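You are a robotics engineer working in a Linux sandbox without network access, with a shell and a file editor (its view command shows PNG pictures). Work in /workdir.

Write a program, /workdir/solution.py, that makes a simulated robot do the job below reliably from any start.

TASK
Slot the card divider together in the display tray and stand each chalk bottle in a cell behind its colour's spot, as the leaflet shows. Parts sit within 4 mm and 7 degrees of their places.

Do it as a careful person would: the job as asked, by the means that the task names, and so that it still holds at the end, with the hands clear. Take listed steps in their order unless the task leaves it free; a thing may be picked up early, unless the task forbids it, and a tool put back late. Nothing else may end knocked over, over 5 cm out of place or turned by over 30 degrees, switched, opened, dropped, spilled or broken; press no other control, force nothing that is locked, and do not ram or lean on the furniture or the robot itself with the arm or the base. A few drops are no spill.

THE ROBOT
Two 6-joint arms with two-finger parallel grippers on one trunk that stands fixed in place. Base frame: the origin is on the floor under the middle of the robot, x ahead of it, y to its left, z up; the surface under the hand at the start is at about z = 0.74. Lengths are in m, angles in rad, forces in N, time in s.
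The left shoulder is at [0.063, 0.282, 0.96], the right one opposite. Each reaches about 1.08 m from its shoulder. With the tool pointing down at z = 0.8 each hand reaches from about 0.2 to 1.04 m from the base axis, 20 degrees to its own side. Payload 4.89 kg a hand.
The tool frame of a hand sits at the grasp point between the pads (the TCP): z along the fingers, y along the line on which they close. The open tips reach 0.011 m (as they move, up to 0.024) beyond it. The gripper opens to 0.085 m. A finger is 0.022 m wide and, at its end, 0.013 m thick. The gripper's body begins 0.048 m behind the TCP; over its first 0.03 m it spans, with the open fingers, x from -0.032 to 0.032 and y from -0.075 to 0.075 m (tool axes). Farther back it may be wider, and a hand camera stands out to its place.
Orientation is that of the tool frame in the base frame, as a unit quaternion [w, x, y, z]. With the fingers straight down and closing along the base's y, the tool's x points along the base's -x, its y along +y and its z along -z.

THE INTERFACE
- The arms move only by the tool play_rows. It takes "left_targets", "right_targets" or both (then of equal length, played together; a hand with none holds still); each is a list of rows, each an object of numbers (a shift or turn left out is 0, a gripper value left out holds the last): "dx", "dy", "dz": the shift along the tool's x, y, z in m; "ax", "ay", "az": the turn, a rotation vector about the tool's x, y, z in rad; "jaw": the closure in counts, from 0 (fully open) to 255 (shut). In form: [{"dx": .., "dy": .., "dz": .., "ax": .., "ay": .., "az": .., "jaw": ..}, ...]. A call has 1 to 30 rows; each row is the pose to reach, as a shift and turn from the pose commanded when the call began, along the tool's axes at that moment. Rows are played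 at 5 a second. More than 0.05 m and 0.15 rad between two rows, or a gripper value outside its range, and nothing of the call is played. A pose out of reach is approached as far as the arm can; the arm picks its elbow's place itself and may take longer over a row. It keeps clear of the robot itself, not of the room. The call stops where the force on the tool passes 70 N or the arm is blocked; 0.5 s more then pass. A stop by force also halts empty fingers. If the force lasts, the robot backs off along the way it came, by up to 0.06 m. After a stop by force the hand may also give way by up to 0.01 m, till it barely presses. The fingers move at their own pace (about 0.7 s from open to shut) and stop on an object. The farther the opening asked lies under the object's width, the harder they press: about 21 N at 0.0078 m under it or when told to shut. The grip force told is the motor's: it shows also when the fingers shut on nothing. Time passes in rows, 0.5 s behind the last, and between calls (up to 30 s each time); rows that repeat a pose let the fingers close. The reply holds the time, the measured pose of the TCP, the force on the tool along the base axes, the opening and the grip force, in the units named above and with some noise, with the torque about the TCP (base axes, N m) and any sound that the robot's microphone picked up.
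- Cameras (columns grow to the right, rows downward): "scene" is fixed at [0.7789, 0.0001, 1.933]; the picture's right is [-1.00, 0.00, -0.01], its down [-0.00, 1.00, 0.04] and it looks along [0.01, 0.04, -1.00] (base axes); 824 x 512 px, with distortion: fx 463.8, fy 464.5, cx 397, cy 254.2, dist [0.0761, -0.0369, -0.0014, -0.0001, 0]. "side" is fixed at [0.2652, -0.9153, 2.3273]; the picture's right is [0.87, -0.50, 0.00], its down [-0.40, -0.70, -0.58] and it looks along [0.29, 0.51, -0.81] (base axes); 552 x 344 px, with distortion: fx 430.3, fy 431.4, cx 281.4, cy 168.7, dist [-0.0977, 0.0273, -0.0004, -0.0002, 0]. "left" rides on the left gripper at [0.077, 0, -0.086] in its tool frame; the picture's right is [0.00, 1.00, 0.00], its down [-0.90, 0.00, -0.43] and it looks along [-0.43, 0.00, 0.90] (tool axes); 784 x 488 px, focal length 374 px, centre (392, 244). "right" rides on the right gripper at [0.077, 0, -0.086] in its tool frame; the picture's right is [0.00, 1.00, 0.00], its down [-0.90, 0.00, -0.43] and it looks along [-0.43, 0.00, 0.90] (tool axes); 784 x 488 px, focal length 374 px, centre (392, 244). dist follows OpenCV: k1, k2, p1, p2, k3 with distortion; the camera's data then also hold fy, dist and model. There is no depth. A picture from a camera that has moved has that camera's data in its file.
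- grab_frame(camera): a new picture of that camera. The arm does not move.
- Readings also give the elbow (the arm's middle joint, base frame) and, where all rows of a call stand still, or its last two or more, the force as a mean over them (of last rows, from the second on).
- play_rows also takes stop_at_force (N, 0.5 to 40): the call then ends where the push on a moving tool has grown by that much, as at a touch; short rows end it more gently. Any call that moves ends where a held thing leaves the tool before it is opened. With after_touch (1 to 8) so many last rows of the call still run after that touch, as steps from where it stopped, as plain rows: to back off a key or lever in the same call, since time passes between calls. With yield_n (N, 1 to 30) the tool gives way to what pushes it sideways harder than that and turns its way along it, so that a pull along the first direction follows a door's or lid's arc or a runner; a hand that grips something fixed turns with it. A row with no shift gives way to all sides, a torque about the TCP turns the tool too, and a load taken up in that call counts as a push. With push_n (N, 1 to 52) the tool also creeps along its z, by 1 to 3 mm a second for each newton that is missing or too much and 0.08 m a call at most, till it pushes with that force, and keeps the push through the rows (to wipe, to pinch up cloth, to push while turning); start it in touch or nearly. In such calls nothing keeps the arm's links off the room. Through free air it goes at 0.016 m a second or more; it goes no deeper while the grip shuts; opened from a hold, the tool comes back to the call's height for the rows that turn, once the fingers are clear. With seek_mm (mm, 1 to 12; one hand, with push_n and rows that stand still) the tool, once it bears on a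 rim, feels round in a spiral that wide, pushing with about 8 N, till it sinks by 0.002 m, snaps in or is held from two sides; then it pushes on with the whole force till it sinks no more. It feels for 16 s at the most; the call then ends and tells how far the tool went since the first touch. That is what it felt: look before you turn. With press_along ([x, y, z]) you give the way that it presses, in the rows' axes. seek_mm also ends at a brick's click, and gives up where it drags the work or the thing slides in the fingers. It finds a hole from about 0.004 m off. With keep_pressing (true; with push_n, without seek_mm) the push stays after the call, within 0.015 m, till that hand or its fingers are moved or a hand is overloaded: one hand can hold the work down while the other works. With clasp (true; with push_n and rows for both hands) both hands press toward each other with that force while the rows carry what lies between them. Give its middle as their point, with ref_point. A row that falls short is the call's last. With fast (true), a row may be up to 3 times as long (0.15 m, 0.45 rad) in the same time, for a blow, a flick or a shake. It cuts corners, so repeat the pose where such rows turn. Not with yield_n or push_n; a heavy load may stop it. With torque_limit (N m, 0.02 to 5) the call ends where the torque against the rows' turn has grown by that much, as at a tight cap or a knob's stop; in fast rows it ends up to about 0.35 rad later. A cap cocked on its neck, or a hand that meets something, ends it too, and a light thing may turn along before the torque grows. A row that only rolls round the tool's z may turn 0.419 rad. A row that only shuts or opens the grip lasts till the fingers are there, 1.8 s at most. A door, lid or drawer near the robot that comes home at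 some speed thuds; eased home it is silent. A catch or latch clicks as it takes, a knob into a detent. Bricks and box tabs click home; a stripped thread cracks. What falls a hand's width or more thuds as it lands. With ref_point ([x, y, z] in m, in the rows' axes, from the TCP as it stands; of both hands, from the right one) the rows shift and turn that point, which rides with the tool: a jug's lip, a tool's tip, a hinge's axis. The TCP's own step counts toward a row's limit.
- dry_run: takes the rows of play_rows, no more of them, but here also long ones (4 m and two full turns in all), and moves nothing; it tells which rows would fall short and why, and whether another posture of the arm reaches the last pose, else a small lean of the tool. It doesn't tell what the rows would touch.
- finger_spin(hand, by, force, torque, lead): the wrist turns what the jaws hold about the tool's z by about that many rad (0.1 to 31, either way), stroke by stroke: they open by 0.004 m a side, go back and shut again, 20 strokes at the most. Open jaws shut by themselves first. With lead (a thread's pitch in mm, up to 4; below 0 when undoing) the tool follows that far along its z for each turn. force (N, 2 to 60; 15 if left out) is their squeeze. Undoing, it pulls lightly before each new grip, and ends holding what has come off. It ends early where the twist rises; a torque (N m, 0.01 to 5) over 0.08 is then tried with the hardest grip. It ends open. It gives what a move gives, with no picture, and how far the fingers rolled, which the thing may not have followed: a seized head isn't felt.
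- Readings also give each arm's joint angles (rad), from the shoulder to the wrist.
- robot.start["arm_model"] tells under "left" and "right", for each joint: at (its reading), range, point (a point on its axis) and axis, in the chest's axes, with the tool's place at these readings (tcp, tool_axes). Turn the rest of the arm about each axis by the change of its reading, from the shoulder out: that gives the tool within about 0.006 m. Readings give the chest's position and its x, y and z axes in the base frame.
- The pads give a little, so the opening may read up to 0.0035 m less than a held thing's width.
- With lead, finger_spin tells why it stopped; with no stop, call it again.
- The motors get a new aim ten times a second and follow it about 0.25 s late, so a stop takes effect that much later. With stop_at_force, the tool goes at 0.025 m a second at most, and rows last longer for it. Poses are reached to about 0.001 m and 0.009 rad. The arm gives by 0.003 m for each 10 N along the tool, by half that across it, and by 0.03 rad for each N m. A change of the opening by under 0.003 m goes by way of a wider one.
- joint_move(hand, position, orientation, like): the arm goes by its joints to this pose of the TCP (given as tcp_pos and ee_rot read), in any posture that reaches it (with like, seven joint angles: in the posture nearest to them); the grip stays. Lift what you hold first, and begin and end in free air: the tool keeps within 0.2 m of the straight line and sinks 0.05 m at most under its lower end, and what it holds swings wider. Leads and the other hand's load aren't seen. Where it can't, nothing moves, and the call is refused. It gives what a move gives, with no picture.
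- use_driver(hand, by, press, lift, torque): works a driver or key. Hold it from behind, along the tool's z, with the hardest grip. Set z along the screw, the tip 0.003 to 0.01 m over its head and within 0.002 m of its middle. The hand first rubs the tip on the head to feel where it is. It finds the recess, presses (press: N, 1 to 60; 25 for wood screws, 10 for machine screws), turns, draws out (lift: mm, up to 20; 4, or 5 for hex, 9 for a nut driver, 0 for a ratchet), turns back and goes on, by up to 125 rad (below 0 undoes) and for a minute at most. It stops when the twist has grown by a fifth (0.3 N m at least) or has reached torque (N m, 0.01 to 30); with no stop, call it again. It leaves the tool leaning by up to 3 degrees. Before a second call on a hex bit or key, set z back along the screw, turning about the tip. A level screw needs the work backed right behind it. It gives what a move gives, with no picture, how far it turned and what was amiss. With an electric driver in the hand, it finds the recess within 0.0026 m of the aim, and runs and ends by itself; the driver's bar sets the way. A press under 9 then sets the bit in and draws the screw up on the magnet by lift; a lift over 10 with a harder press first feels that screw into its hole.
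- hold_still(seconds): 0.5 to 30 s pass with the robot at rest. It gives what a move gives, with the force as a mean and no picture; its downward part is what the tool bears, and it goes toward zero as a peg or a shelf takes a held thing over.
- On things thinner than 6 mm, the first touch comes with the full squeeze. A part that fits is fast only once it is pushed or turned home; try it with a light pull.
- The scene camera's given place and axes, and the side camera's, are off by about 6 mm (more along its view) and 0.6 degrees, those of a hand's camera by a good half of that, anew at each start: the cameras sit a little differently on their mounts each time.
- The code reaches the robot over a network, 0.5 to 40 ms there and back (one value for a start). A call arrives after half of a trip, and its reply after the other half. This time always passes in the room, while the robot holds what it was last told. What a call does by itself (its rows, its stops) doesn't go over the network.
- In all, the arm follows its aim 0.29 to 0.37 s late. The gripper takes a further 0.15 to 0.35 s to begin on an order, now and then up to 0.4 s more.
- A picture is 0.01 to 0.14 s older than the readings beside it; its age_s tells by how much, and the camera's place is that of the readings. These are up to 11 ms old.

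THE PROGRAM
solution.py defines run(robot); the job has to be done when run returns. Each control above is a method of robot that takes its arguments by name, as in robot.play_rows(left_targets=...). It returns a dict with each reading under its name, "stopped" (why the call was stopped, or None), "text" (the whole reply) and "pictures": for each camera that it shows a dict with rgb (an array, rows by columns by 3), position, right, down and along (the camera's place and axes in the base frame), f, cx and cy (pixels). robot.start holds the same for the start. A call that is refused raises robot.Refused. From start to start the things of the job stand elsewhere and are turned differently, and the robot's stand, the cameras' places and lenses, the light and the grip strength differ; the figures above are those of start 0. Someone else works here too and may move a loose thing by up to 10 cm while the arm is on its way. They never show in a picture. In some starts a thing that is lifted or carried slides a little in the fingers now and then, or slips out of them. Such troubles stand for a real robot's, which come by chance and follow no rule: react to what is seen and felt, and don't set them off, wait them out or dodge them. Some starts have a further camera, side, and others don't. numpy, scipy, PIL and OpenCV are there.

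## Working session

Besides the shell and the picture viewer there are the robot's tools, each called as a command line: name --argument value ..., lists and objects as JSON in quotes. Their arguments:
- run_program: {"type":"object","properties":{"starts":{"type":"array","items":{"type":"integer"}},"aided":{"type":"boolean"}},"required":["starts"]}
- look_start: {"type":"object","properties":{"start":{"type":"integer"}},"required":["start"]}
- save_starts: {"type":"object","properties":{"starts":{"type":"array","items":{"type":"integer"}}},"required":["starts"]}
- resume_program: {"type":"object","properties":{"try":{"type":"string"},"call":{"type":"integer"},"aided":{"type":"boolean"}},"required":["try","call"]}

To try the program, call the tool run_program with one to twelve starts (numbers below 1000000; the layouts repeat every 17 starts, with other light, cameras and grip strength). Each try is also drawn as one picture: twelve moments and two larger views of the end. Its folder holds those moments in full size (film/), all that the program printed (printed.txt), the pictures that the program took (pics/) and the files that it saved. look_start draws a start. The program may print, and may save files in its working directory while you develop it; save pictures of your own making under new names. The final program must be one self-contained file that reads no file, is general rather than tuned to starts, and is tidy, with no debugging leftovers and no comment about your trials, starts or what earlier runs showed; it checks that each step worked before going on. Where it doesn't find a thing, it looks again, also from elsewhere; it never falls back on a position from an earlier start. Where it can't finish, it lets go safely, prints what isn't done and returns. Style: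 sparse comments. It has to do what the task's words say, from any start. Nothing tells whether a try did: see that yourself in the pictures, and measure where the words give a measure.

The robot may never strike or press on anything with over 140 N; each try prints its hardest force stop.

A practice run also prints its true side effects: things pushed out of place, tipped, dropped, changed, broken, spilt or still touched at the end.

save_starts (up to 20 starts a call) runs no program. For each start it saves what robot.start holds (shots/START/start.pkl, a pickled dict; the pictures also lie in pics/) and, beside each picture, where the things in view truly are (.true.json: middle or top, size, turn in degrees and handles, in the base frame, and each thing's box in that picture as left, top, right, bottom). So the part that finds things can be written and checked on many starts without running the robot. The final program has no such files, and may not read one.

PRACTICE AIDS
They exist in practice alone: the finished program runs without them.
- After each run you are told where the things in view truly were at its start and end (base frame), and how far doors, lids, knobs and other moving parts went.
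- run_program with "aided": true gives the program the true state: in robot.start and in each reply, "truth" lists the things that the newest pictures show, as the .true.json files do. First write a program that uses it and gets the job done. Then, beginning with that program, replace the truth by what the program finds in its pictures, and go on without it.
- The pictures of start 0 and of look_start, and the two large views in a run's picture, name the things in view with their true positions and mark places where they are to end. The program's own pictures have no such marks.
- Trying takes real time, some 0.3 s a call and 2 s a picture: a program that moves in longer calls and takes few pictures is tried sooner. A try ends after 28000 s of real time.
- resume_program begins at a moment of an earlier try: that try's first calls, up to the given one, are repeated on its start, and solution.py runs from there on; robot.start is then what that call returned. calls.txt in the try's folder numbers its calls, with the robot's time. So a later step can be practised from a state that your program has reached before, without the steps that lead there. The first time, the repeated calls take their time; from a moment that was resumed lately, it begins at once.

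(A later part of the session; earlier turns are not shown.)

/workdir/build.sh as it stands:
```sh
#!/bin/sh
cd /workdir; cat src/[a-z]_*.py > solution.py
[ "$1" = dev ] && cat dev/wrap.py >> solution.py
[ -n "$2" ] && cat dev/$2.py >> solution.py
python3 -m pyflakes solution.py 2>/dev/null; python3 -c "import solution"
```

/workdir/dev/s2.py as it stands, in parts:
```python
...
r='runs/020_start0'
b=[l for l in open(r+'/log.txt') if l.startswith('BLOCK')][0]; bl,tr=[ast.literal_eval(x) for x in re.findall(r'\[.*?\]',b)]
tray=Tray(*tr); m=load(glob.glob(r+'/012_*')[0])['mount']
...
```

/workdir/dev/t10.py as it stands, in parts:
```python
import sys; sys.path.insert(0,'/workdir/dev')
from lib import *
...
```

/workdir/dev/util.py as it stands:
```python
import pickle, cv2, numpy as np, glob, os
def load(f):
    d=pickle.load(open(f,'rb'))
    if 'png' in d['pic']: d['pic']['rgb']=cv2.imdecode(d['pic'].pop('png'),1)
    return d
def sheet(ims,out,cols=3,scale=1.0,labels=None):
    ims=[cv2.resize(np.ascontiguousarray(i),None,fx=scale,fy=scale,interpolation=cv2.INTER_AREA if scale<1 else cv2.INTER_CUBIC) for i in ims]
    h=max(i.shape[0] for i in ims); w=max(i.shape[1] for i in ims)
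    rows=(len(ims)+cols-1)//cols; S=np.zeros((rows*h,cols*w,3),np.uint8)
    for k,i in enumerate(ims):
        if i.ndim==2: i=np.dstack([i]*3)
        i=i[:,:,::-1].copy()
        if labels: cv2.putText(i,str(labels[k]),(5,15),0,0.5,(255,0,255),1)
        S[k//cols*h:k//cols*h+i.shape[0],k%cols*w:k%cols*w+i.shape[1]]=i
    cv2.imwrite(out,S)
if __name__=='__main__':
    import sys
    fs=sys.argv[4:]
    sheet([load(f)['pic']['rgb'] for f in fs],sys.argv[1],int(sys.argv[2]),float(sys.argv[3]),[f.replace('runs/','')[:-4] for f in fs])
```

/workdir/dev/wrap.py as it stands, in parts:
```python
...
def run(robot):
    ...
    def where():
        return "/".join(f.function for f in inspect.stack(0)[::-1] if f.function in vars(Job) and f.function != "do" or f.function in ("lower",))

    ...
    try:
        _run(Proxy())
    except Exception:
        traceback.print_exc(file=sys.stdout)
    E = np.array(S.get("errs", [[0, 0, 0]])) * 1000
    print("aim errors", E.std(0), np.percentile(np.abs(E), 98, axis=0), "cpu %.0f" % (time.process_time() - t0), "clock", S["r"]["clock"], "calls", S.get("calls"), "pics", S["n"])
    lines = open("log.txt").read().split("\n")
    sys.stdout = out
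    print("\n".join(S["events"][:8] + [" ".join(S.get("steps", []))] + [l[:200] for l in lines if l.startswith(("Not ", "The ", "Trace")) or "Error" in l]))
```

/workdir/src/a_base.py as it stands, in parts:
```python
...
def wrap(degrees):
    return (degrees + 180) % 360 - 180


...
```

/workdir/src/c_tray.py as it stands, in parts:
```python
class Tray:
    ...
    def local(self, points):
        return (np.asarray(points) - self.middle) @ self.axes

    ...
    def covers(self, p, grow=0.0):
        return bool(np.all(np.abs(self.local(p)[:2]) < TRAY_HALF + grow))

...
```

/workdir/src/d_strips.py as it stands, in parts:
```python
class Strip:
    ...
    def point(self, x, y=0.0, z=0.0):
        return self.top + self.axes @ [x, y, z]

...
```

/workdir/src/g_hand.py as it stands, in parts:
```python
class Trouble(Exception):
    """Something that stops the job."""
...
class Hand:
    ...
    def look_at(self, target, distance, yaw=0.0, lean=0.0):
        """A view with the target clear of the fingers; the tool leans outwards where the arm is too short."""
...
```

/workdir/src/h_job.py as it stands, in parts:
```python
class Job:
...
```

run_program --starts '[25,29,35,31,32,8,12,7]' --aided true

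```text
start 25: the program ran to its end; ended at 699 s after 300 calls; force stops 0; side effects: none; picture: runs/028_start25/film.png
truly, at the start (base frame, m): long divider strip middle [0.919, 0.151, 0.783], turned -79.0 degrees; short divider strip middle [0.757, 0.12, 0.783], turned -79.0 degrees; short divider strip middle [0.811, 0.13, 0.783], turned -79.0 degrees; short divider strip middle [0.865, 0.141, 0.783], turned -79.0 degrees; red chalk bottle middle [0.886, -0.536, 0.795], turned 128.0 degrees; red chalk bottle middle [0.756, -0.512, 0.795], turned 19.0 degrees; yellow chalk bottle middle [0.717, -0.308, 0.795], turned -107.0 degrees; yellow chalk bottle middle [1.064, -0.362, 0.795], turned -81.0 degrees; blue chalk bottle middle [0.812, -0.33, 0.795], turned -79.0 degrees; blue chalk bottle middle [0.889, -0.444, 0.795], turned 69.0 degrees; green chalk bottle middle [0.971, -0.318, 0.795], turned -163.0 degrees; green chalk bottle middle [0.775, -0.41, 0.795], turned -69.0 degrees; grooved block middle [0.838, 0.135, 0.752], turned -79.0 degrees
truly, at the end (base frame, m): long divider strip middle [0.84, -0.1, 0.785], turned -90.0 degrees; short divider strip middle [0.84, -0.047, 0.785], turned 0.0 degrees; short divider strip middle [0.84, -0.1, 0.785], turned 0.0 degrees; short divider strip middle [0.84, -0.153, 0.785], turned 0.0 degrees; red chalk bottle middle [0.813, -0.021, 0.805], turned 165.0 degrees; red chalk bottle middle [0.867, -0.02, 0.805], turned 91.0 degrees; yellow chalk bottle middle [0.866, -0.073, 0.805], turned -91.0 degrees; yellow chalk bottle middle [0.814, -0.074, 0.805], turned -91.0 degrees; blue chalk bottle middle [0.866, -0.127, 0.805], turned -38.0 degrees; blue chalk bottle middle [0.813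, -0.127, 0.805], turned 91.0 degrees; green chalk bottle middle [0.814, -0.179, 0.805], turned -153.0 degrees; green chalk bottle middle [0.866, -0.179, 0.805], turned -54.0 degrees
LOST 282.9 call 121 set_short_strip/carry_strip [0.8645 0.1451 0.9171]
LOST 425.5 call 181 fill_row/stand_in_cell [ 0.7536 -0.5118  0.9804]
search
The divider is built and all bottles stand in their cells.

start 29: the program ran to its end; ended at 603 s after 270 calls; force stops 0; side effects: none; picture: runs/028_start29/film.png
truly, at the start (base frame, m): long divider strip middle [0.97, 0.273, 0.783], turned -56.0 degrees; short divider strip middle [0.833, 0.182, 0.783], turned -56.0 degrees; short divider strip middle [0.878, 0.212, 0.783], turned -56.0 degrees; short divider strip middle [0.924, 0.243, 0.783], turned -56.0 degrees; red chalk bottle middle [0.856, -0.47, 0.795], turned 142.0 degrees; red chalk bottle middle [0.775, -0.458, 0.795], turned 14.0 degrees; yellow chalk bottle middle [0.679, -0.226, 0.795], turned -107.0 degrees; yellow chalk bottle middle [0.918, -0.35, 0.795], turned -140.0 degrees; blue chalk bottle middle [0.769, -0.267, 0.795], turned 36.0 degrees; blue chalk bottle middle [0.828, -0.361, 0.795], turned 59.0 degrees; green chalk bottle middle [0.957, -0.272, 0.795], turned 158.0 degrees; green chalk bottle middle [0.706, -0.393, 0.795], turned 79.0 degrees
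truly, at the end (base frame, m): long divider strip middle [0.791, -0.05, 0.785], turned -90.0 degrees; short divider strip middle [0.791, 0.003, 0.785], turned 0.0 degrees; short divider strip middle [0.791, -0.049, 0.785], turned 0.0 degrees; short divider strip middle [0.791, -0.103, 0.785], turned 0.0 degrees; red chalk bottle middle [0.764, 0.03, 0.805], turned 178.0 degrees; red chalk bottle middle [0.818, 0.029, 0.805], turned 80.0 degrees; yellow chalk bottle middle [0.818, -0.023, 0.805], turned -94.0 degrees; yellow chalk bottle middle [0.765, -0.023, 0.805], turned -86.0 degrees; blue chalk bottle middle [0.818, -0.077, 0.805], turned 79.0 degrees; blue chalk bottle middle [0.764, -0.076, 0.805], turned 81.0 degrees; green chalk bottle middle [0.764, -0.13, 0.805], turned -162.0 degrees; green chalk bottle middle [0.817, -0.13, 0.805], turned 100.0 degrees

The divider is built and all bottles stand in their cells.

start 35: the program ran to its end; ended at 729 s after 323 calls; force stops 0; side effects: none; picture: runs/028_start35/film.png
truly, at the start (base frame, m): long divider strip middle [0.804, 0.282, 0.783], turned -70.0 degrees; short divider strip middle [0.649, 0.226, 0.783], turned -70.0 degrees; short divider strip middle [0.701, 0.245, 0.783], turned -70.0 degrees; short divider strip middle [0.753, 0.264, 0.783], turned -70.0 degrees; red chalk bottle middle [0.805, -0.486, 0.795], turned 174.0 degrees; red chalk bottle middle [0.64, -0.518, 0.795], turned -18.0 degrees; yellow chalk bottle middle [0.638, -0.305, 0.795], turned -62.0 degrees; yellow chalk bottle middle [0.948, -0.377, 0.795], turned -119.0 degrees; blue chalk bottle middle [0.719, -0.317, 0.795], turned 34.0 degrees; blue chalk bottle middle [0.858, -0.416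, 0.795], turned 78.0 degrees; green chalk bottle middle [0.901, -0.252, 0.795], turned 160.0 degrees; green chalk bottle middle [0.737, -0.398, 0.795], turned -14.0 degrees; grooved block middle [0.727, 0.254, 0.752], turned -70.0 degrees; display tray middle [0.74, -0.1, 0.775], turned -90.0 degrees
truly, at the end (base frame, m): long divider strip middle [0.738, -0.1, 0.785], turned -90.0 degrees; short divider strip middle [0.739, -0.047, 0.785], turned 0.0 degrees; short divider strip middle [0.739, -0.1, 0.785], turned 0.0 degrees; short divider strip middle [0.739, -0.153, 0.785], turned 0.0 degrees; red chalk bottle middle [0.712, -0.02, 0.805], turned -149.0 degrees; red chalk bottle middle [0.766, -0.021, 0.805], turned 39.0 degrees; yellow chalk bottle middle [0.765, -0.073, 0.805], turned -44.0 degrees; yellow chalk bottle middle [0.712, -0.072, 0.805], turned -65.0 degrees; blue chalk bottle middle [0.766, -0.126, 0.805], turned 82.0 degrees; blue chalk bottle middle [0.712, -0.126, 0.805], turned 96.0 degrees; green chalk bottle middle [0.711, -0.18, 0.805], turned -165.0 degrees; green chalk bottle middle [0.765, -0.178, 0.805], turned 34.0 degrees; grooved block middle [0.727, 0.254, 0.752], turned -70.0 degrees
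LOST 484.7 call 211 fill_row/stand_in_cell [ 0.7454 -0.189   0.9997]
LOST 555.8 call 242 fill_row/stand_in_cell [ 0.8587 -0.4158  0.9876]
LOST 658.7 call 288 fill_row/stand_in_cell [ 0.8301 -0.227   0.998 ]

The divider is built and all bottles stand in their cells.

start 31: the program ran to its end; ended at 613 s after 268 calls; force stops 0; side effects: none; picture: runs/028_start31/film.png
truly, at the start (base frame, m): long divider strip middle [0.807, 0.272, 0.783], turned -84.0 degrees; short divider strip middle [0.643, 0.254, 0.783], turned -84.0 degrees; short divider strip middle [0.698, 0.26, 0.783], turned -84.0 degrees; short divider strip middle [0.752, 0.266, 0.783], turned -84.0 degrees; red chalk bottle middle [0.78, -0.472, 0.795], turned 179.0 degrees; red chalk bottle middle [0.646, -0.457, 0.795], turned 16.0 degrees; yellow chalk bottle middle [0.615, -0.25, 0.795], turned -92.0 degrees; yellow chalk bottle middle [0.939, -0.317, 0.795], turned -147.0 degrees; blue chalk bottle middle [0.753, -0.256, 0.795], turned 63.0 degrees; blue chalk bottle middle [0.839, -0.394, 0.795], turned 65.0 degrees; green chalk bottle middle [0.735, -0.342, 0.795], turned 175.0 degrees; green chalk bottle middle [0.654, -0.346, 0.795], turned -30.0 degrees; grooved block middle [0.725, 0.263, 0.752], turned -84.0 degrees; display tray middle [0.74, -0.05, 0.775], turned -90.0 degrees
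truly, at the end (base frame, m): long divider strip middle [0.74, -0.051, 0.785], turned -90.0 degrees; short divider strip middle [0.74, 0.002, 0.785], turned 0.0 degrees; short divider strip middle [0.741, -0.05, 0.785], turned 0.0 degrees; short divider strip middle [0.741, -0.104, 0.785], turned 0.0 degrees; red chalk bottle middle [0.714, 0.029, 0.805], turned -142.0 degrees; red chalk bottle middle [0.768, 0.029, 0.805], turned 68.0 degrees; yellow chalk bottle middle [0.768, -0.024, 0.805], turned -76.0 degrees; yellow chalk bottle middle [0.713, -0.023, 0.805], turned -94.0 degrees; blue chalk bottle middle [0.766, -0.079, 0.805], turned 106.0 degrees; blue chalk bottle middle [0.714, -0.077, 0.805], turned 121.0 degrees; green chalk bottle middle [0.714, -0.131, 0.805], turned -163.0 degrees; green chalk bottle middle [0.767, -0.131, 0.805], turned -11.0 degrees; grooved block middle [0.724, 0.263, 0.752], turned -84.0 degrees

The divider is built and all bottles stand in their cells.

start 32: the program ran to its end; ended at 634 s after 274 calls; force stops 0; side effects: none; picture: runs/028_start32/film.png
truly, at the start (base frame, m): long divider strip middle [0.789, 0.155, 0.783], turned -119.0 degrees; short divider strip middle [0.645, 0.236, 0.783], turned -119.0 degrees; short divider strip middle [0.693, 0.209, 0.783], turned -119.0 degrees; short divider strip middle [0.741, 0.182, 0.783], turned -119.0 degrees; red chalk bottle middle [0.788, -0.55, 0.795], turned 157.0 degrees; red chalk bottle middle [0.696, -0.542, 0.795], turned -30.0 degrees; yellow chalk bottle middle [0.622, -0.337, 0.795], turned -109.0 degrees; yellow chalk bottle middle [0.92, -0.476, 0.795], turned -105.0 degrees; blue chalk bottle middle [0.76, -0.356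, 0.795], turned 58.0 degrees; blue chalk bottle middle [0.733, -0.464, 0.795], turned 101.0 degrees; green chalk bottle middle [0.836, -0.358, 0.795], turned -157.0 degrees; green chalk bottle middle [0.629, -0.439, 0.795], turned -27.0 degrees; grooved block middle [0.717, 0.195, 0.752], turned -119.0 degrees
truly, at the end (base frame, m): long divider strip middle [0.74, -0.15, 0.785], turned -90.0 degrees; short divider strip middle [0.74, -0.097, 0.785], turned 0.0 degrees; short divider strip middle [0.74, -0.149, 0.785], turned 0.0 degrees; short divider strip middle [0.739, -0.203, 0.785], turned 0.0 degrees; red chalk bottle middle [0.713, -0.071, 0.805], turned -165.0 degrees; red chalk bottle middle [0.765, -0.071, 0.805], turned 40.0 degrees; yellow chalk bottle middle [0.766, -0.123, 0.805], turned -91.0 degrees; yellow chalk bottle middle [0.712, -0.123, 0.805], turned -49.0 degrees; blue chalk bottle middle [0.712, -0.176, 0.805], turned 73.0 degrees; blue chalk bottle middle [0.766, -0.177, 0.805], turned 155.0 degrees; green chalk bottle middle [0.714, -0.23, 0.805], turned -147.0 degrees; green chalk bottle middle [0.766, -0.231, 0.805], turned -7.0 degrees; grooved block middle [0.717, 0.195, 0.752], turned -119.0 degrees; display tray middle [0.74, -0.15, 0.775], turned -90.0 degrees

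The divider is built and all bottles stand in their cells.

start 8: the program ran to its end; ended at 645 s after 289 calls; force stops 0; side effects: none; picture: runs/028_start8/film.png
truly, at the start (base frame, m): long divider strip middle [0.919, 0.151, 0.783], turned -79.0 degrees; short divider strip middle [0.757, 0.12, 0.783], turned -79.0 degrees; short divider strip middle [0.811, 0.13, 0.783], turned -79.0 degrees; short divider strip middle [0.865, 0.141, 0.783], turned -79.0 degrees; red chalk bottle middle [0.886, -0.536, 0.795], turned 128.0 degrees; red chalk bottle middle [0.756, -0.512, 0.795], turned 19.0 degrees; yellow chalk bottle middle [0.717, -0.308, 0.795], turned -107.0 degrees; yellow chalk bottle middle [1.064, -0.362, 0.795], turned -81.0 degrees; blue chalk bottle middle [0.812, -0.33, 0.795], turned -79.0 degrees; blue chalk bottle middle [0.889, -0.444, 0.795], turned 69.0 degrees; green chalk bottle middle [0.971, -0.318, 0.795], turned -163.0 degrees; green chalk bottle middle [0.775, -0.41, 0.795], turned -69.0 degrees; grooved block middle [0.838, 0.135, 0.752], turned -79.0 degrees; display tray middle [0.84, -0.1, 0.775], turned -90.0 degrees
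truly, at the end (base frame, m): long divider strip middle [0.84, -0.099, 0.785], turned -90.0 degrees; short divider strip middle [0.84, -0.047, 0.785], turned 0.0 degrees; short divider strip middle [0.839, -0.099, 0.785], turned 0.0 degrees; short divider strip middle [0.84, -0.152, 0.785], turned 0.0 degrees; red chalk bottle middle [0.813, -0.02, 0.805], turned 168.0 degrees; red chalk bottle middle [0.866, -0.021, 0.805], turned 86.0 degrees; yellow chalk bottle middle [0.867, -0.074, 0.805], turned -91.0 degrees; yellow chalk bottle middle [0.814, -0.071, 0.805], turned -92.0 degrees; blue chalk bottle middle [0.866, -0.126, 0.805], turned -35.0 degrees; blue chalk bottle middle [0.813, -0.126, 0.805], turned 92.0 degrees; green chalk bottle middle [0.814, -0.179, 0.805], turned -153.0 degrees; green chalk bottle middle [0.865, -0.178, 0.805], turned -52.0 degrees
LOST 477.3 call 212 fill_row/stand_in_cell [ 0.8863 -0.5365  0.9737]

The divider is built and all bottles stand in their cells.

start 12: the program ran to its end; ended at 660 s after 297 calls; force stops 0; side effects: none; picture: runs/028_start12/film.png
truly, at the start (base frame, m): long divider strip middle [0.97, 0.273, 0.783], turned -56.0 degrees; short divider strip middle [0.833, 0.182, 0.783], turned -56.0 degrees; short divider strip middle [0.878, 0.212, 0.783], turned -56.0 degrees; short divider strip middle [0.924, 0.243, 0.783], turned -56.0 degrees; red chalk bottle middle [0.856, -0.47, 0.795], turned 142.0 degrees; red chalk bottle middle [0.775, -0.458, 0.795], turned 14.0 degrees; yellow chalk bottle middle [0.679, -0.226, 0.795], turned -107.0 degrees; yellow chalk bottle middle [0.918, -0.35, 0.795], turned -140.0 degrees; blue chalk bottle middle [0.769, -0.267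, 0.795], turned 36.0 degrees; blue chalk bottle middle [0.828, -0.361, 0.795], turned 59.0 degrees; green chalk bottle middle [0.957, -0.272, 0.795], turned 158.0 degrees; green chalk bottle middle [0.706, -0.393, 0.795], turned 79.0 degrees; display tray middle [0.79, -0.05, 0.775], turned -90.0 degrees
truly, at the end (base frame, m): long divider strip middle [0.789, -0.049, 0.785], turned -90.0 degrees; short divider strip middle [0.789, 0.005, 0.785], turned 0.0 degrees; short divider strip middle [0.789, -0.048, 0.785], turned -1.0 degrees; short divider strip middle [0.79, -0.102, 0.785], turned 0.0 degrees; red chalk bottle middle [0.761, 0.031, 0.805], turned 178.0 degrees; red chalk bottle middle [0.816, 0.03, 0.805], turned 34.0 degrees; yellow chalk bottle middle [0.817, -0.025, 0.805], turned -100.0 degrees; yellow chalk bottle middle [0.763, -0.023, 0.805], turned -87.0 degrees; blue chalk bottle middle [0.815, -0.077, 0.805], turned 80.0 degrees; blue chalk bottle middle [0.762, -0.075, 0.805], turned 81.0 degrees; green chalk bottle middle [0.762, -0.128, 0.805], turned 155.0 degrees; green chalk bottle middle [0.816, -0.128, 0.805], turned 100.0 degrees
LOST 347.0 call 153 fill_row/stand_in_cell [ 0.6779 -0.2253  0.9698]
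OFFCELL (0, 2) [-2.3 -2. ]

The divider is built and all bottles stand in their cells.

start 7: the program ran to its end; ended at 661 s after 287 calls; force stops 0; side effects: none; picture: runs/028_start7/film.png
truly, at the start (base frame, m): long divider strip middle [0.9, 0.141, 0.783], turned -108.0 degrees; short divider strip middle [0.743, 0.191, 0.783], turned -108.0 degrees; short divider strip middle [0.795, 0.174, 0.783], turned -108.0 degrees; short divider strip middle [0.848, 0.157, 0.783], turned -108.0 degrees; red chalk bottle middle [0.844, -0.527, 0.795], turned 142.0 degrees; red chalk bottle middle [0.662, -0.485, 0.795], turned 9.0 degrees; yellow chalk bottle middle [0.643, -0.335, 0.795], turned -95.0 degrees; yellow chalk bottle middle [0.843, -0.4, 0.795], turned -55.0 degrees; blue chalk bottle middle [0.735, -0.319, 0.795], turned 34.0 degrees; blue chalk bottle middle [0.741, -0.4, 0.795], turned 82.0 degrees; green chalk bottle middle [0.909, -0.286, 0.795], turned 41.0 degrees; green chalk bottle middle [0.66, -0.41, 0.795], turned -43.0 degrees; grooved block middle [0.822, 0.166, 0.752], turned -108.0 degrees; display tray middle [0.74, -0.1, 0.775], turned -90.0 degrees
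truly, at the end (base frame, m): long divider strip middle [0.74, -0.098, 0.785], turned -90.0 degrees; short divider strip middle [0.74, -0.046, 0.785], turned 0.0 degrees; short divider strip middle [0.74, -0.098, 0.785], turned 0.0 degrees; short divider strip middle [0.74, -0.152, 0.785], turned 0.0 degrees; red chalk bottle middle [0.713, -0.02, 0.805], turned -152.0 degrees; red chalk bottle middle [0.765, -0.019, 0.805], turned 78.0 degrees; yellow chalk bottle middle [0.766, -0.072, 0.805], turned -74.0 degrees; yellow chalk bottle middle [0.714, -0.071, 0.805], turned -44.0 degrees; blue chalk bottle middle [0.767, -0.125, 0.805], turned 79.0 degrees; blue chalk bottle middle [0.713, -0.128, 0.805], turned 105.0 degrees; green chalk bottle middle [0.712, -0.178, 0.805], turned 80.0 degrees; green chalk bottle middle [0.767, -0.18, 0.805], turned -23.0 degrees
LOST 551.6 call 238 fill_row/stand_in_cell [ 0.8449 -0.528   0.9575]

The divider is built and all bottles stand in their cells.
```

```bash
cd /workdir; for d in runs/0[0-2]*; do [ -f $d/log.txt ] || continue; grep -q "^DROP" $d/log.txt && continue; grep -H -A3 "^LOST.*stand_in_cell" $d/log.txt | grep -E "LOST|MOVED" | sed 's/runs\///; s/\/log.txt//; s/fill_row\///' | cut -c1-190; done; ls runs | wc -l; grep -l "stand_in_cell" runs/*/log.txt | wc -l
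```

```text
011_start0:LOST 561.4 call 264 stand_in_cell [ 0.9597 -0.2055  0.9899]
011_start8:LOST 572.0 call 266 stand_in_cell [ 1.0593 -0.3626  0.9809]
014_start0:LOST 384.4 call 176 stand_in_cell [ 0.6157 -0.3831  0.9736]
014_start16:LOST 509.4 call 224 stand_in_cell [ 0.7433 -0.308   0.9813]
014_start21:LOST 592.5 call 258 stand_in_cell [ 0.9213 -0.3132  0.9727]
014_start22:LOST 628.6 call 296 stand_in_cell [ 0.7471 -0.218   0.9972]
014_start23:LOST 369.6 call 159 stand_in_cell [ 0.7384 -0.027   0.9996]
014_start23:LOST 587.5 call 257 stand_in_cell [ 0.7987 -0.3985  0.9533]
019_start31:LOST 526.0 call 230 stand_in_cell [ 0.7803 -0.4724  0.9646]
019_start31:LOST 567.4 call 247 stand_in_cell [ 0.782  -0.4707  0.9828]
019_start31:LOST 675.3 call 292 stand_in_cell [ 0.9388 -0.3159  0.9796]
019_start32:LOST 447.6 call 191 stand_in_cell [ 0.6967 -0.5409  0.9996]
028_start12:LOST 347.0 call 153 stand_in_cell [ 0.6779 -0.2253  0.9698]
028_start25:LOST 425.5 call 181 stand_in_cell [ 0.7536 -0.5118  0.9804]
028_start35:LOST 484.7 call 211 stand_in_cell [ 0.7454 -0.189   0.9997]
028_start35:LOST 555.8 call 242 stand_in_cell [ 0.8587 -0.4158  0.9876]
028_start35:LOST 658.7 call 288 stand_in_cell [ 0.8301 -0.227   0.998 ]
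028_start7:LOST 551.6 call 238 stand_in_cell [ 0.8449 -0.528   0.9575]
028_start8:LOST 477.3 call 212 stand_in_cell [ 0.8863 -0.5365  0.9737]
124
42
```

```bash
cd /workdir; grep -A8 "^LOST" runs/028_start35/log.txt | cut -c1-220; echo; grep -A8 "^LOST 369" runs/014_start23/log.txt | cut -c1-220; grep -n "true_up\|fill_row" runs/028_start31/log.txt | head -5; grep -n "" runs/028_start31/calls.txt | sed -n 128,150p | cut -c1-150; cat dev/lib.py
```

```text
LOST 484.7 call 211 fill_row/stand_in_cell [ 0.7454 -0.189   0.9997]
CELL (1, 0) False seen None true (array([52.8, -0.9]), 0) fill_row/stand_in_cell
call 227 fill_row/stand_in_cell/take_bottle grip True 0.0265
grip 520.9 red chalk bottle 0.0265 25.8 [-1.  0.  0.] [ 0.5  0.3 59.1]
call 230 feel fill_row/stand_in_cell aim [ 0.7128 -0.0199  0.8603] thing ([0.713, -0.021, 0.906], -148.0, 0, [0.85, 0.961]) tcp [ 0.7131 -0.0208  0.9655]
STOP 535.5 fill_row/stand_in_cell/feel_down stopped in row 28 (right hand): the force on the t L [0.6202, 0.45, 1.0401] R [0.7125, -0.0198, 0.865]
   felt True calls 1 above 0.0047 [0.0, 0.1, 0.6]
CELL (1, 0) True seen [-1. -0.] true (array([-1.2,  0.1]), 0) fill_row/stand_in_cell
call 241 fill_row/stand_in_cell/take_bottle grip True 0.0268
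--
LOST 555.8 call 242 fill_row/stand_in_cell [ 0.8587 -0.4158  0.9876]
CELL (1, 2) False seen None true (array([53.2,  0.1]), 0) fill_row/stand_in_cell
call 258 fill_row/stand_in_cell/take_bottle grip True 0.0268
grip 592.5 blue chalk bottle 0.0268 25.7 [-9. -0.  0.] [ 0.5 -0.4 59.4]
call 261 feel fill_row/stand_in_cell aim [ 0.7124 -0.1261  0.8606] thing ([0.712, -0.127, 0.905], 96.0, 0, [0.85, 0.961]) tcp [ 0.7134 -0.1262  0.9652]
STOP 607.5 fill_row/stand_in_cell/feel_down stopped in row 28 (right hand): the force on the t L [0.6202, 0.4501, 1.0401] R [0.7129, -0.1257, 0.8654]
   felt True calls 1 above 0.0048 [0.5, 0.4, 1.2]
CELL (1, 2) True seen [-0.9  0.1] true (array([-0.8,  0.1]), 0) fill_row/stand_in_cell
call 272 fill_row/stand_in_cell/take_bottle grip True 0.0268
--
LOST 658.7 call 288 fill_row/stand_in_cell [ 0.8301 -0.227   0.998 ]
CELL (1, 1) False seen None true (array([52. ,  0.1]), 0) fill_row/stand_in_cell
call 304 fill_row/stand_in_cell/take_bottle grip True 0.0268
grip 693.3 yellow chalk bottle 0.0268 25.9 [-2.  0. -0.] [ 0.5  0.5 59.5]
call 307 feel fill_row/stand_in_cell aim [ 0.7124 -0.073   0.8607] thing ([0.711, -0.074, 0.906], -65.0, 1, [0.85, 0.962]) tcp [ 0.7122 -0.0738  0.9661]
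STOP 708.1 fill_row/stand_in_cell/feel_down stopped in row 28 (right hand): the force on the t L [0.6201, 0.4503, 1.0404] R [0.7129, -0.0726, 0.8654]
   felt True calls 1 above 0.0047 [0.1, -0.5, 0.1]
CELL (1, 1) True seen [-1.   1.2] true (array([-1. ,  1.1]), 0) fill_row/stand_in_cell
CELL (0, 0) True seen [-0.4 -0.8] true (array([-0.2, -0.7]), 0) check_cells

LOST 369.6 call 159 fill_row/stand_in_cell [ 0.7384 -0.027   0.9996]
CELL (0, 1) False seen None true (array([ -19.9, -227.5]), 0) fill_row/stand_in_cell
OFFCELL (0, 1) None
call 175 fill_row/stand_in_cell/take_bottle grip True 0.0268
grip 406.4 green chalk bottle 0.0268 31.9 [-7.  0.  0.] [-0.1  0.  55. ]
SLID 409.0 after 2.6 s dz 0.148 green chalk bottle [-0.5  0.4 -5.1] [0.651, -0.357, 0.939] -18.0 0 [0.884, 0.995] 0.0262
call 178 feel fill_row/stand_in_cell aim [ 0.7677 -0.0799  0.8559] thing ([0.768, -0.081, 0.9], 5.0, 0, [0.844, 0.955]) tcp [ 0.7684 -0.0805  0.9601]
STOP 421.0 fill_row/stand_in_cell/feel_down stopped in row 27 (right hand): the force on the t L [0.6207, 0.4494, 1.0386] R [0.7675, -0.0799, 0.8656]
   felt True calls 1 above 0.0097 [0.5, -0.1, 0.4]
39:call 151 fill_row/stand_in_cell/take_bottle grip True 0.0269
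41:call 154 feel fill_row/stand_in_cell aim [ 0.7666 -0.0239  0.8604] thing ([0.765, -0.024, 0.904], -76.0, 0, [0.849, 0.96]) tcp [ 0.7653 -0.0235  0.964 ]
42:STOP 363.9 fill_row/stand_in_cell/feel_down stopped in row 28 (right hand): the force on the t L [0.6201, 0.4489, 1.0392] R [0.7682, -0.0236, 0.865]
44:CELL (0, 1) True seen [ 0.8 -0.3] true (array([ 1.5, -0.1]), 0) fill_row/stand_in_cell
45:call 165 fill_row/stand_in_cell/take_bottle grip True 0.0267
128:128 293.6 s play_rows
129:129 294.5 s play_rows
130:130 296.4 s play_rows
131:131 296.4 s grab_frame
132:132 300.8 s play_rows
133:133 300.8 s grab_frame
134:134 305.4 s play_rows
135:135 305.4 s grab_frame
136:136 307.1 s play_rows
137:137 314.1 s play_rows
138:138 317.9 s play_rows
139:139 317.9 s grab_frame
140:140 322.0 s play_rows
141:141 322.1 s grab_frame
142:142 325.1 s play_rows
143:143 325.1 s grab_frame
144:144 329.1 s play_rows
145:145 329.1 s grab_frame
146:146 341.8 s play_rows
147:147 343.1 s play_rows
148:148 343.1 s grab_frame
149:149 344.6 s play_rows
150:150 347.6 s play_rows
import glob as _g
exec(''.join(open(f).read() for f in sorted(_g.glob('/workdir/src/[a-f]_*.py'))))
from util import *
_sk={}
def skew(f,side):
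    r=os.path.dirname(f)
    if (r,side) not in _sk:
        ds=[pickle.load(open(g,'rb')) for g in sorted(glob.glob(f'{r}/*_{side}_*.pkl'))[:12]]
        _sk[r,side]=rot(np.mean([rotvec(d['R']@(camera_axes(d['pic']).T@LENS_AXES).T) for d in ds],0))
    return _sk[r,side]
_load=load
def load(f):
    d=_load(f); d['f']=f; return d
def vw(d,mount=None):
    if 'mount' in d and mount is None: mount=d['mount']
    return View(d['pic'],d['p'],skew(d['f'],d['side'])@camera_axes(d['pic']).T@LENS_AXES,d['w'],mount)
def true(d,name): return [t for t in d['truth'] if name in t['name']]
def draw(view,edges,reach=2,scale=1):
    im=np.clip(view.rgb,0,255).astype(np.uint8); im=cv2.resize(im,None,fx=scale,fy=scale,interpolation=cv2.INTER_CUBIC)
    for e in edges:
        if e.view is not view: continue
        m,n,w,want=e.search(reach)
        for p,q,ww,k in zip(e.pixels,m,w,want):
            if k and np.abs(p).max()<2000: cv2.circle(im,tuple(np.rint((p+0.5)*scale-0.5).astype(int).tolist()),1,(0,255,0) if ww>0.1 and np.linalg.norm(p-q)<1.2 else (255,0,0) if ww>0.1 else (0,0,255),-1)
    return im
RUNS=sorted(glob.glob('/workdir/runs/008*'))+['/workdir/runs/007_start9']
np.set_printoptions(suppress=True,linewidth=200,precision=2)
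```

```bash
cd /workdir; cat > dev/drop4.py <<'EOF'


# ---- practice: bottles are dropped over the tray ----
_rng, _job = None, []
_init = Job.__init__
def _init2(self, robot):
    _init(self, robot); _job.append(self)
Job.__init__ = _init2
Job.true_up_divider = lambda self: None


def inject(robot, name, kw, where, S):
    global _rng
    _rng = _rng or np.random.default_rng(int(1e4 * sum(np.abs(robot.start["left_force"]) * [1, 7, 31])))
    h = S["hands"].get("right")
    if name != "play_rows" or not h or not h.holding or not where.endswith("stand_in_cell"):
        return None
    job = _job[0]
    S.setdefault("skip", _rng.integers(0, 5))
    rows = kw["right_targets"]
    P = [h.aim + h.aim_axes @ [q["dx"], q["dy"], q["dz"]] for q in rows]
    over = [i for i, p in enumerate(P) if p[2] > 0.99 and job.tray.covers(p, 0.015) and np.linalg.norm(p - P[-1]) > 0.012]
    if not over or len(job.cells) < S["skip"] or S.get("dropped_at") == len(job.cells):
        return None
    S["dropped_at"] = len(job.cells)
    k = max(0, _rng.choice(over) - 1)
    r = robot.play_rows(right_targets=[dict(q, jaw=120.0) if i >= k else q for i, q in enumerate(rows[:k + 4])])
    print("DROP", k, len(rows), P[k])
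    S["drop"] = True
    return dict(r, stopped="it left the tool")


_stand = Job.stand_in_cell
def _stand2(self, bottle, cell):
    S = self.right.robot.state
    ok = _stand(self, bottle, cell)
    if S.pop("drop", False):
        self.after_drop(cell)
    return ok
Job.stand_in_cell = _stand2


def after_drop(self, cell):
    S = self.right.robot.state
    for yaw, lean in ((0, 0), (-60, 10), (60, 10), (120, 10)):
        self.right.look_at(self.tray.point(0, 0, 0.03), 0.3, yaw, lean)
    odd = [t for t in S["r"]["truth"] if "bottle" in t["name"] and (t["tilt"] > 3 or self.tray.covers(np.array(t["centre"]), 0.03))
           and not any(np.linalg.norm(b.point(0.055) - t["centre"]) < 0.006 for b in self.cells.values())]
    S["events"].append("pic %d cell %s ok %s: %s" % (S["n"], cell, cell in self.cells, [(t["name"][:3], np.round(self.tray.local(t["centre"]) * 1000).tolist(), t["tilt"]) for t in odd]))
    if any(self.tray.covers(np.array(t["centre"]), 0.01) for t in odd) and STOP_ON_TRAY:
        raise Trouble("test over")
Job.after_drop = after_drop
STOP_ON_TRAY = True
EOF
python3 - <<'EOF'
import sys; sys.path.insert(0,'/workdir/dev'); from sub import sub
sub('dev/wrap.py','S["events"][:8]','[e for e in S["events"] if not (e.startswith("LOST") and "inject" in globals())][:10]')
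EOF
./build.sh dev drop4
```

```text
(no output)
```

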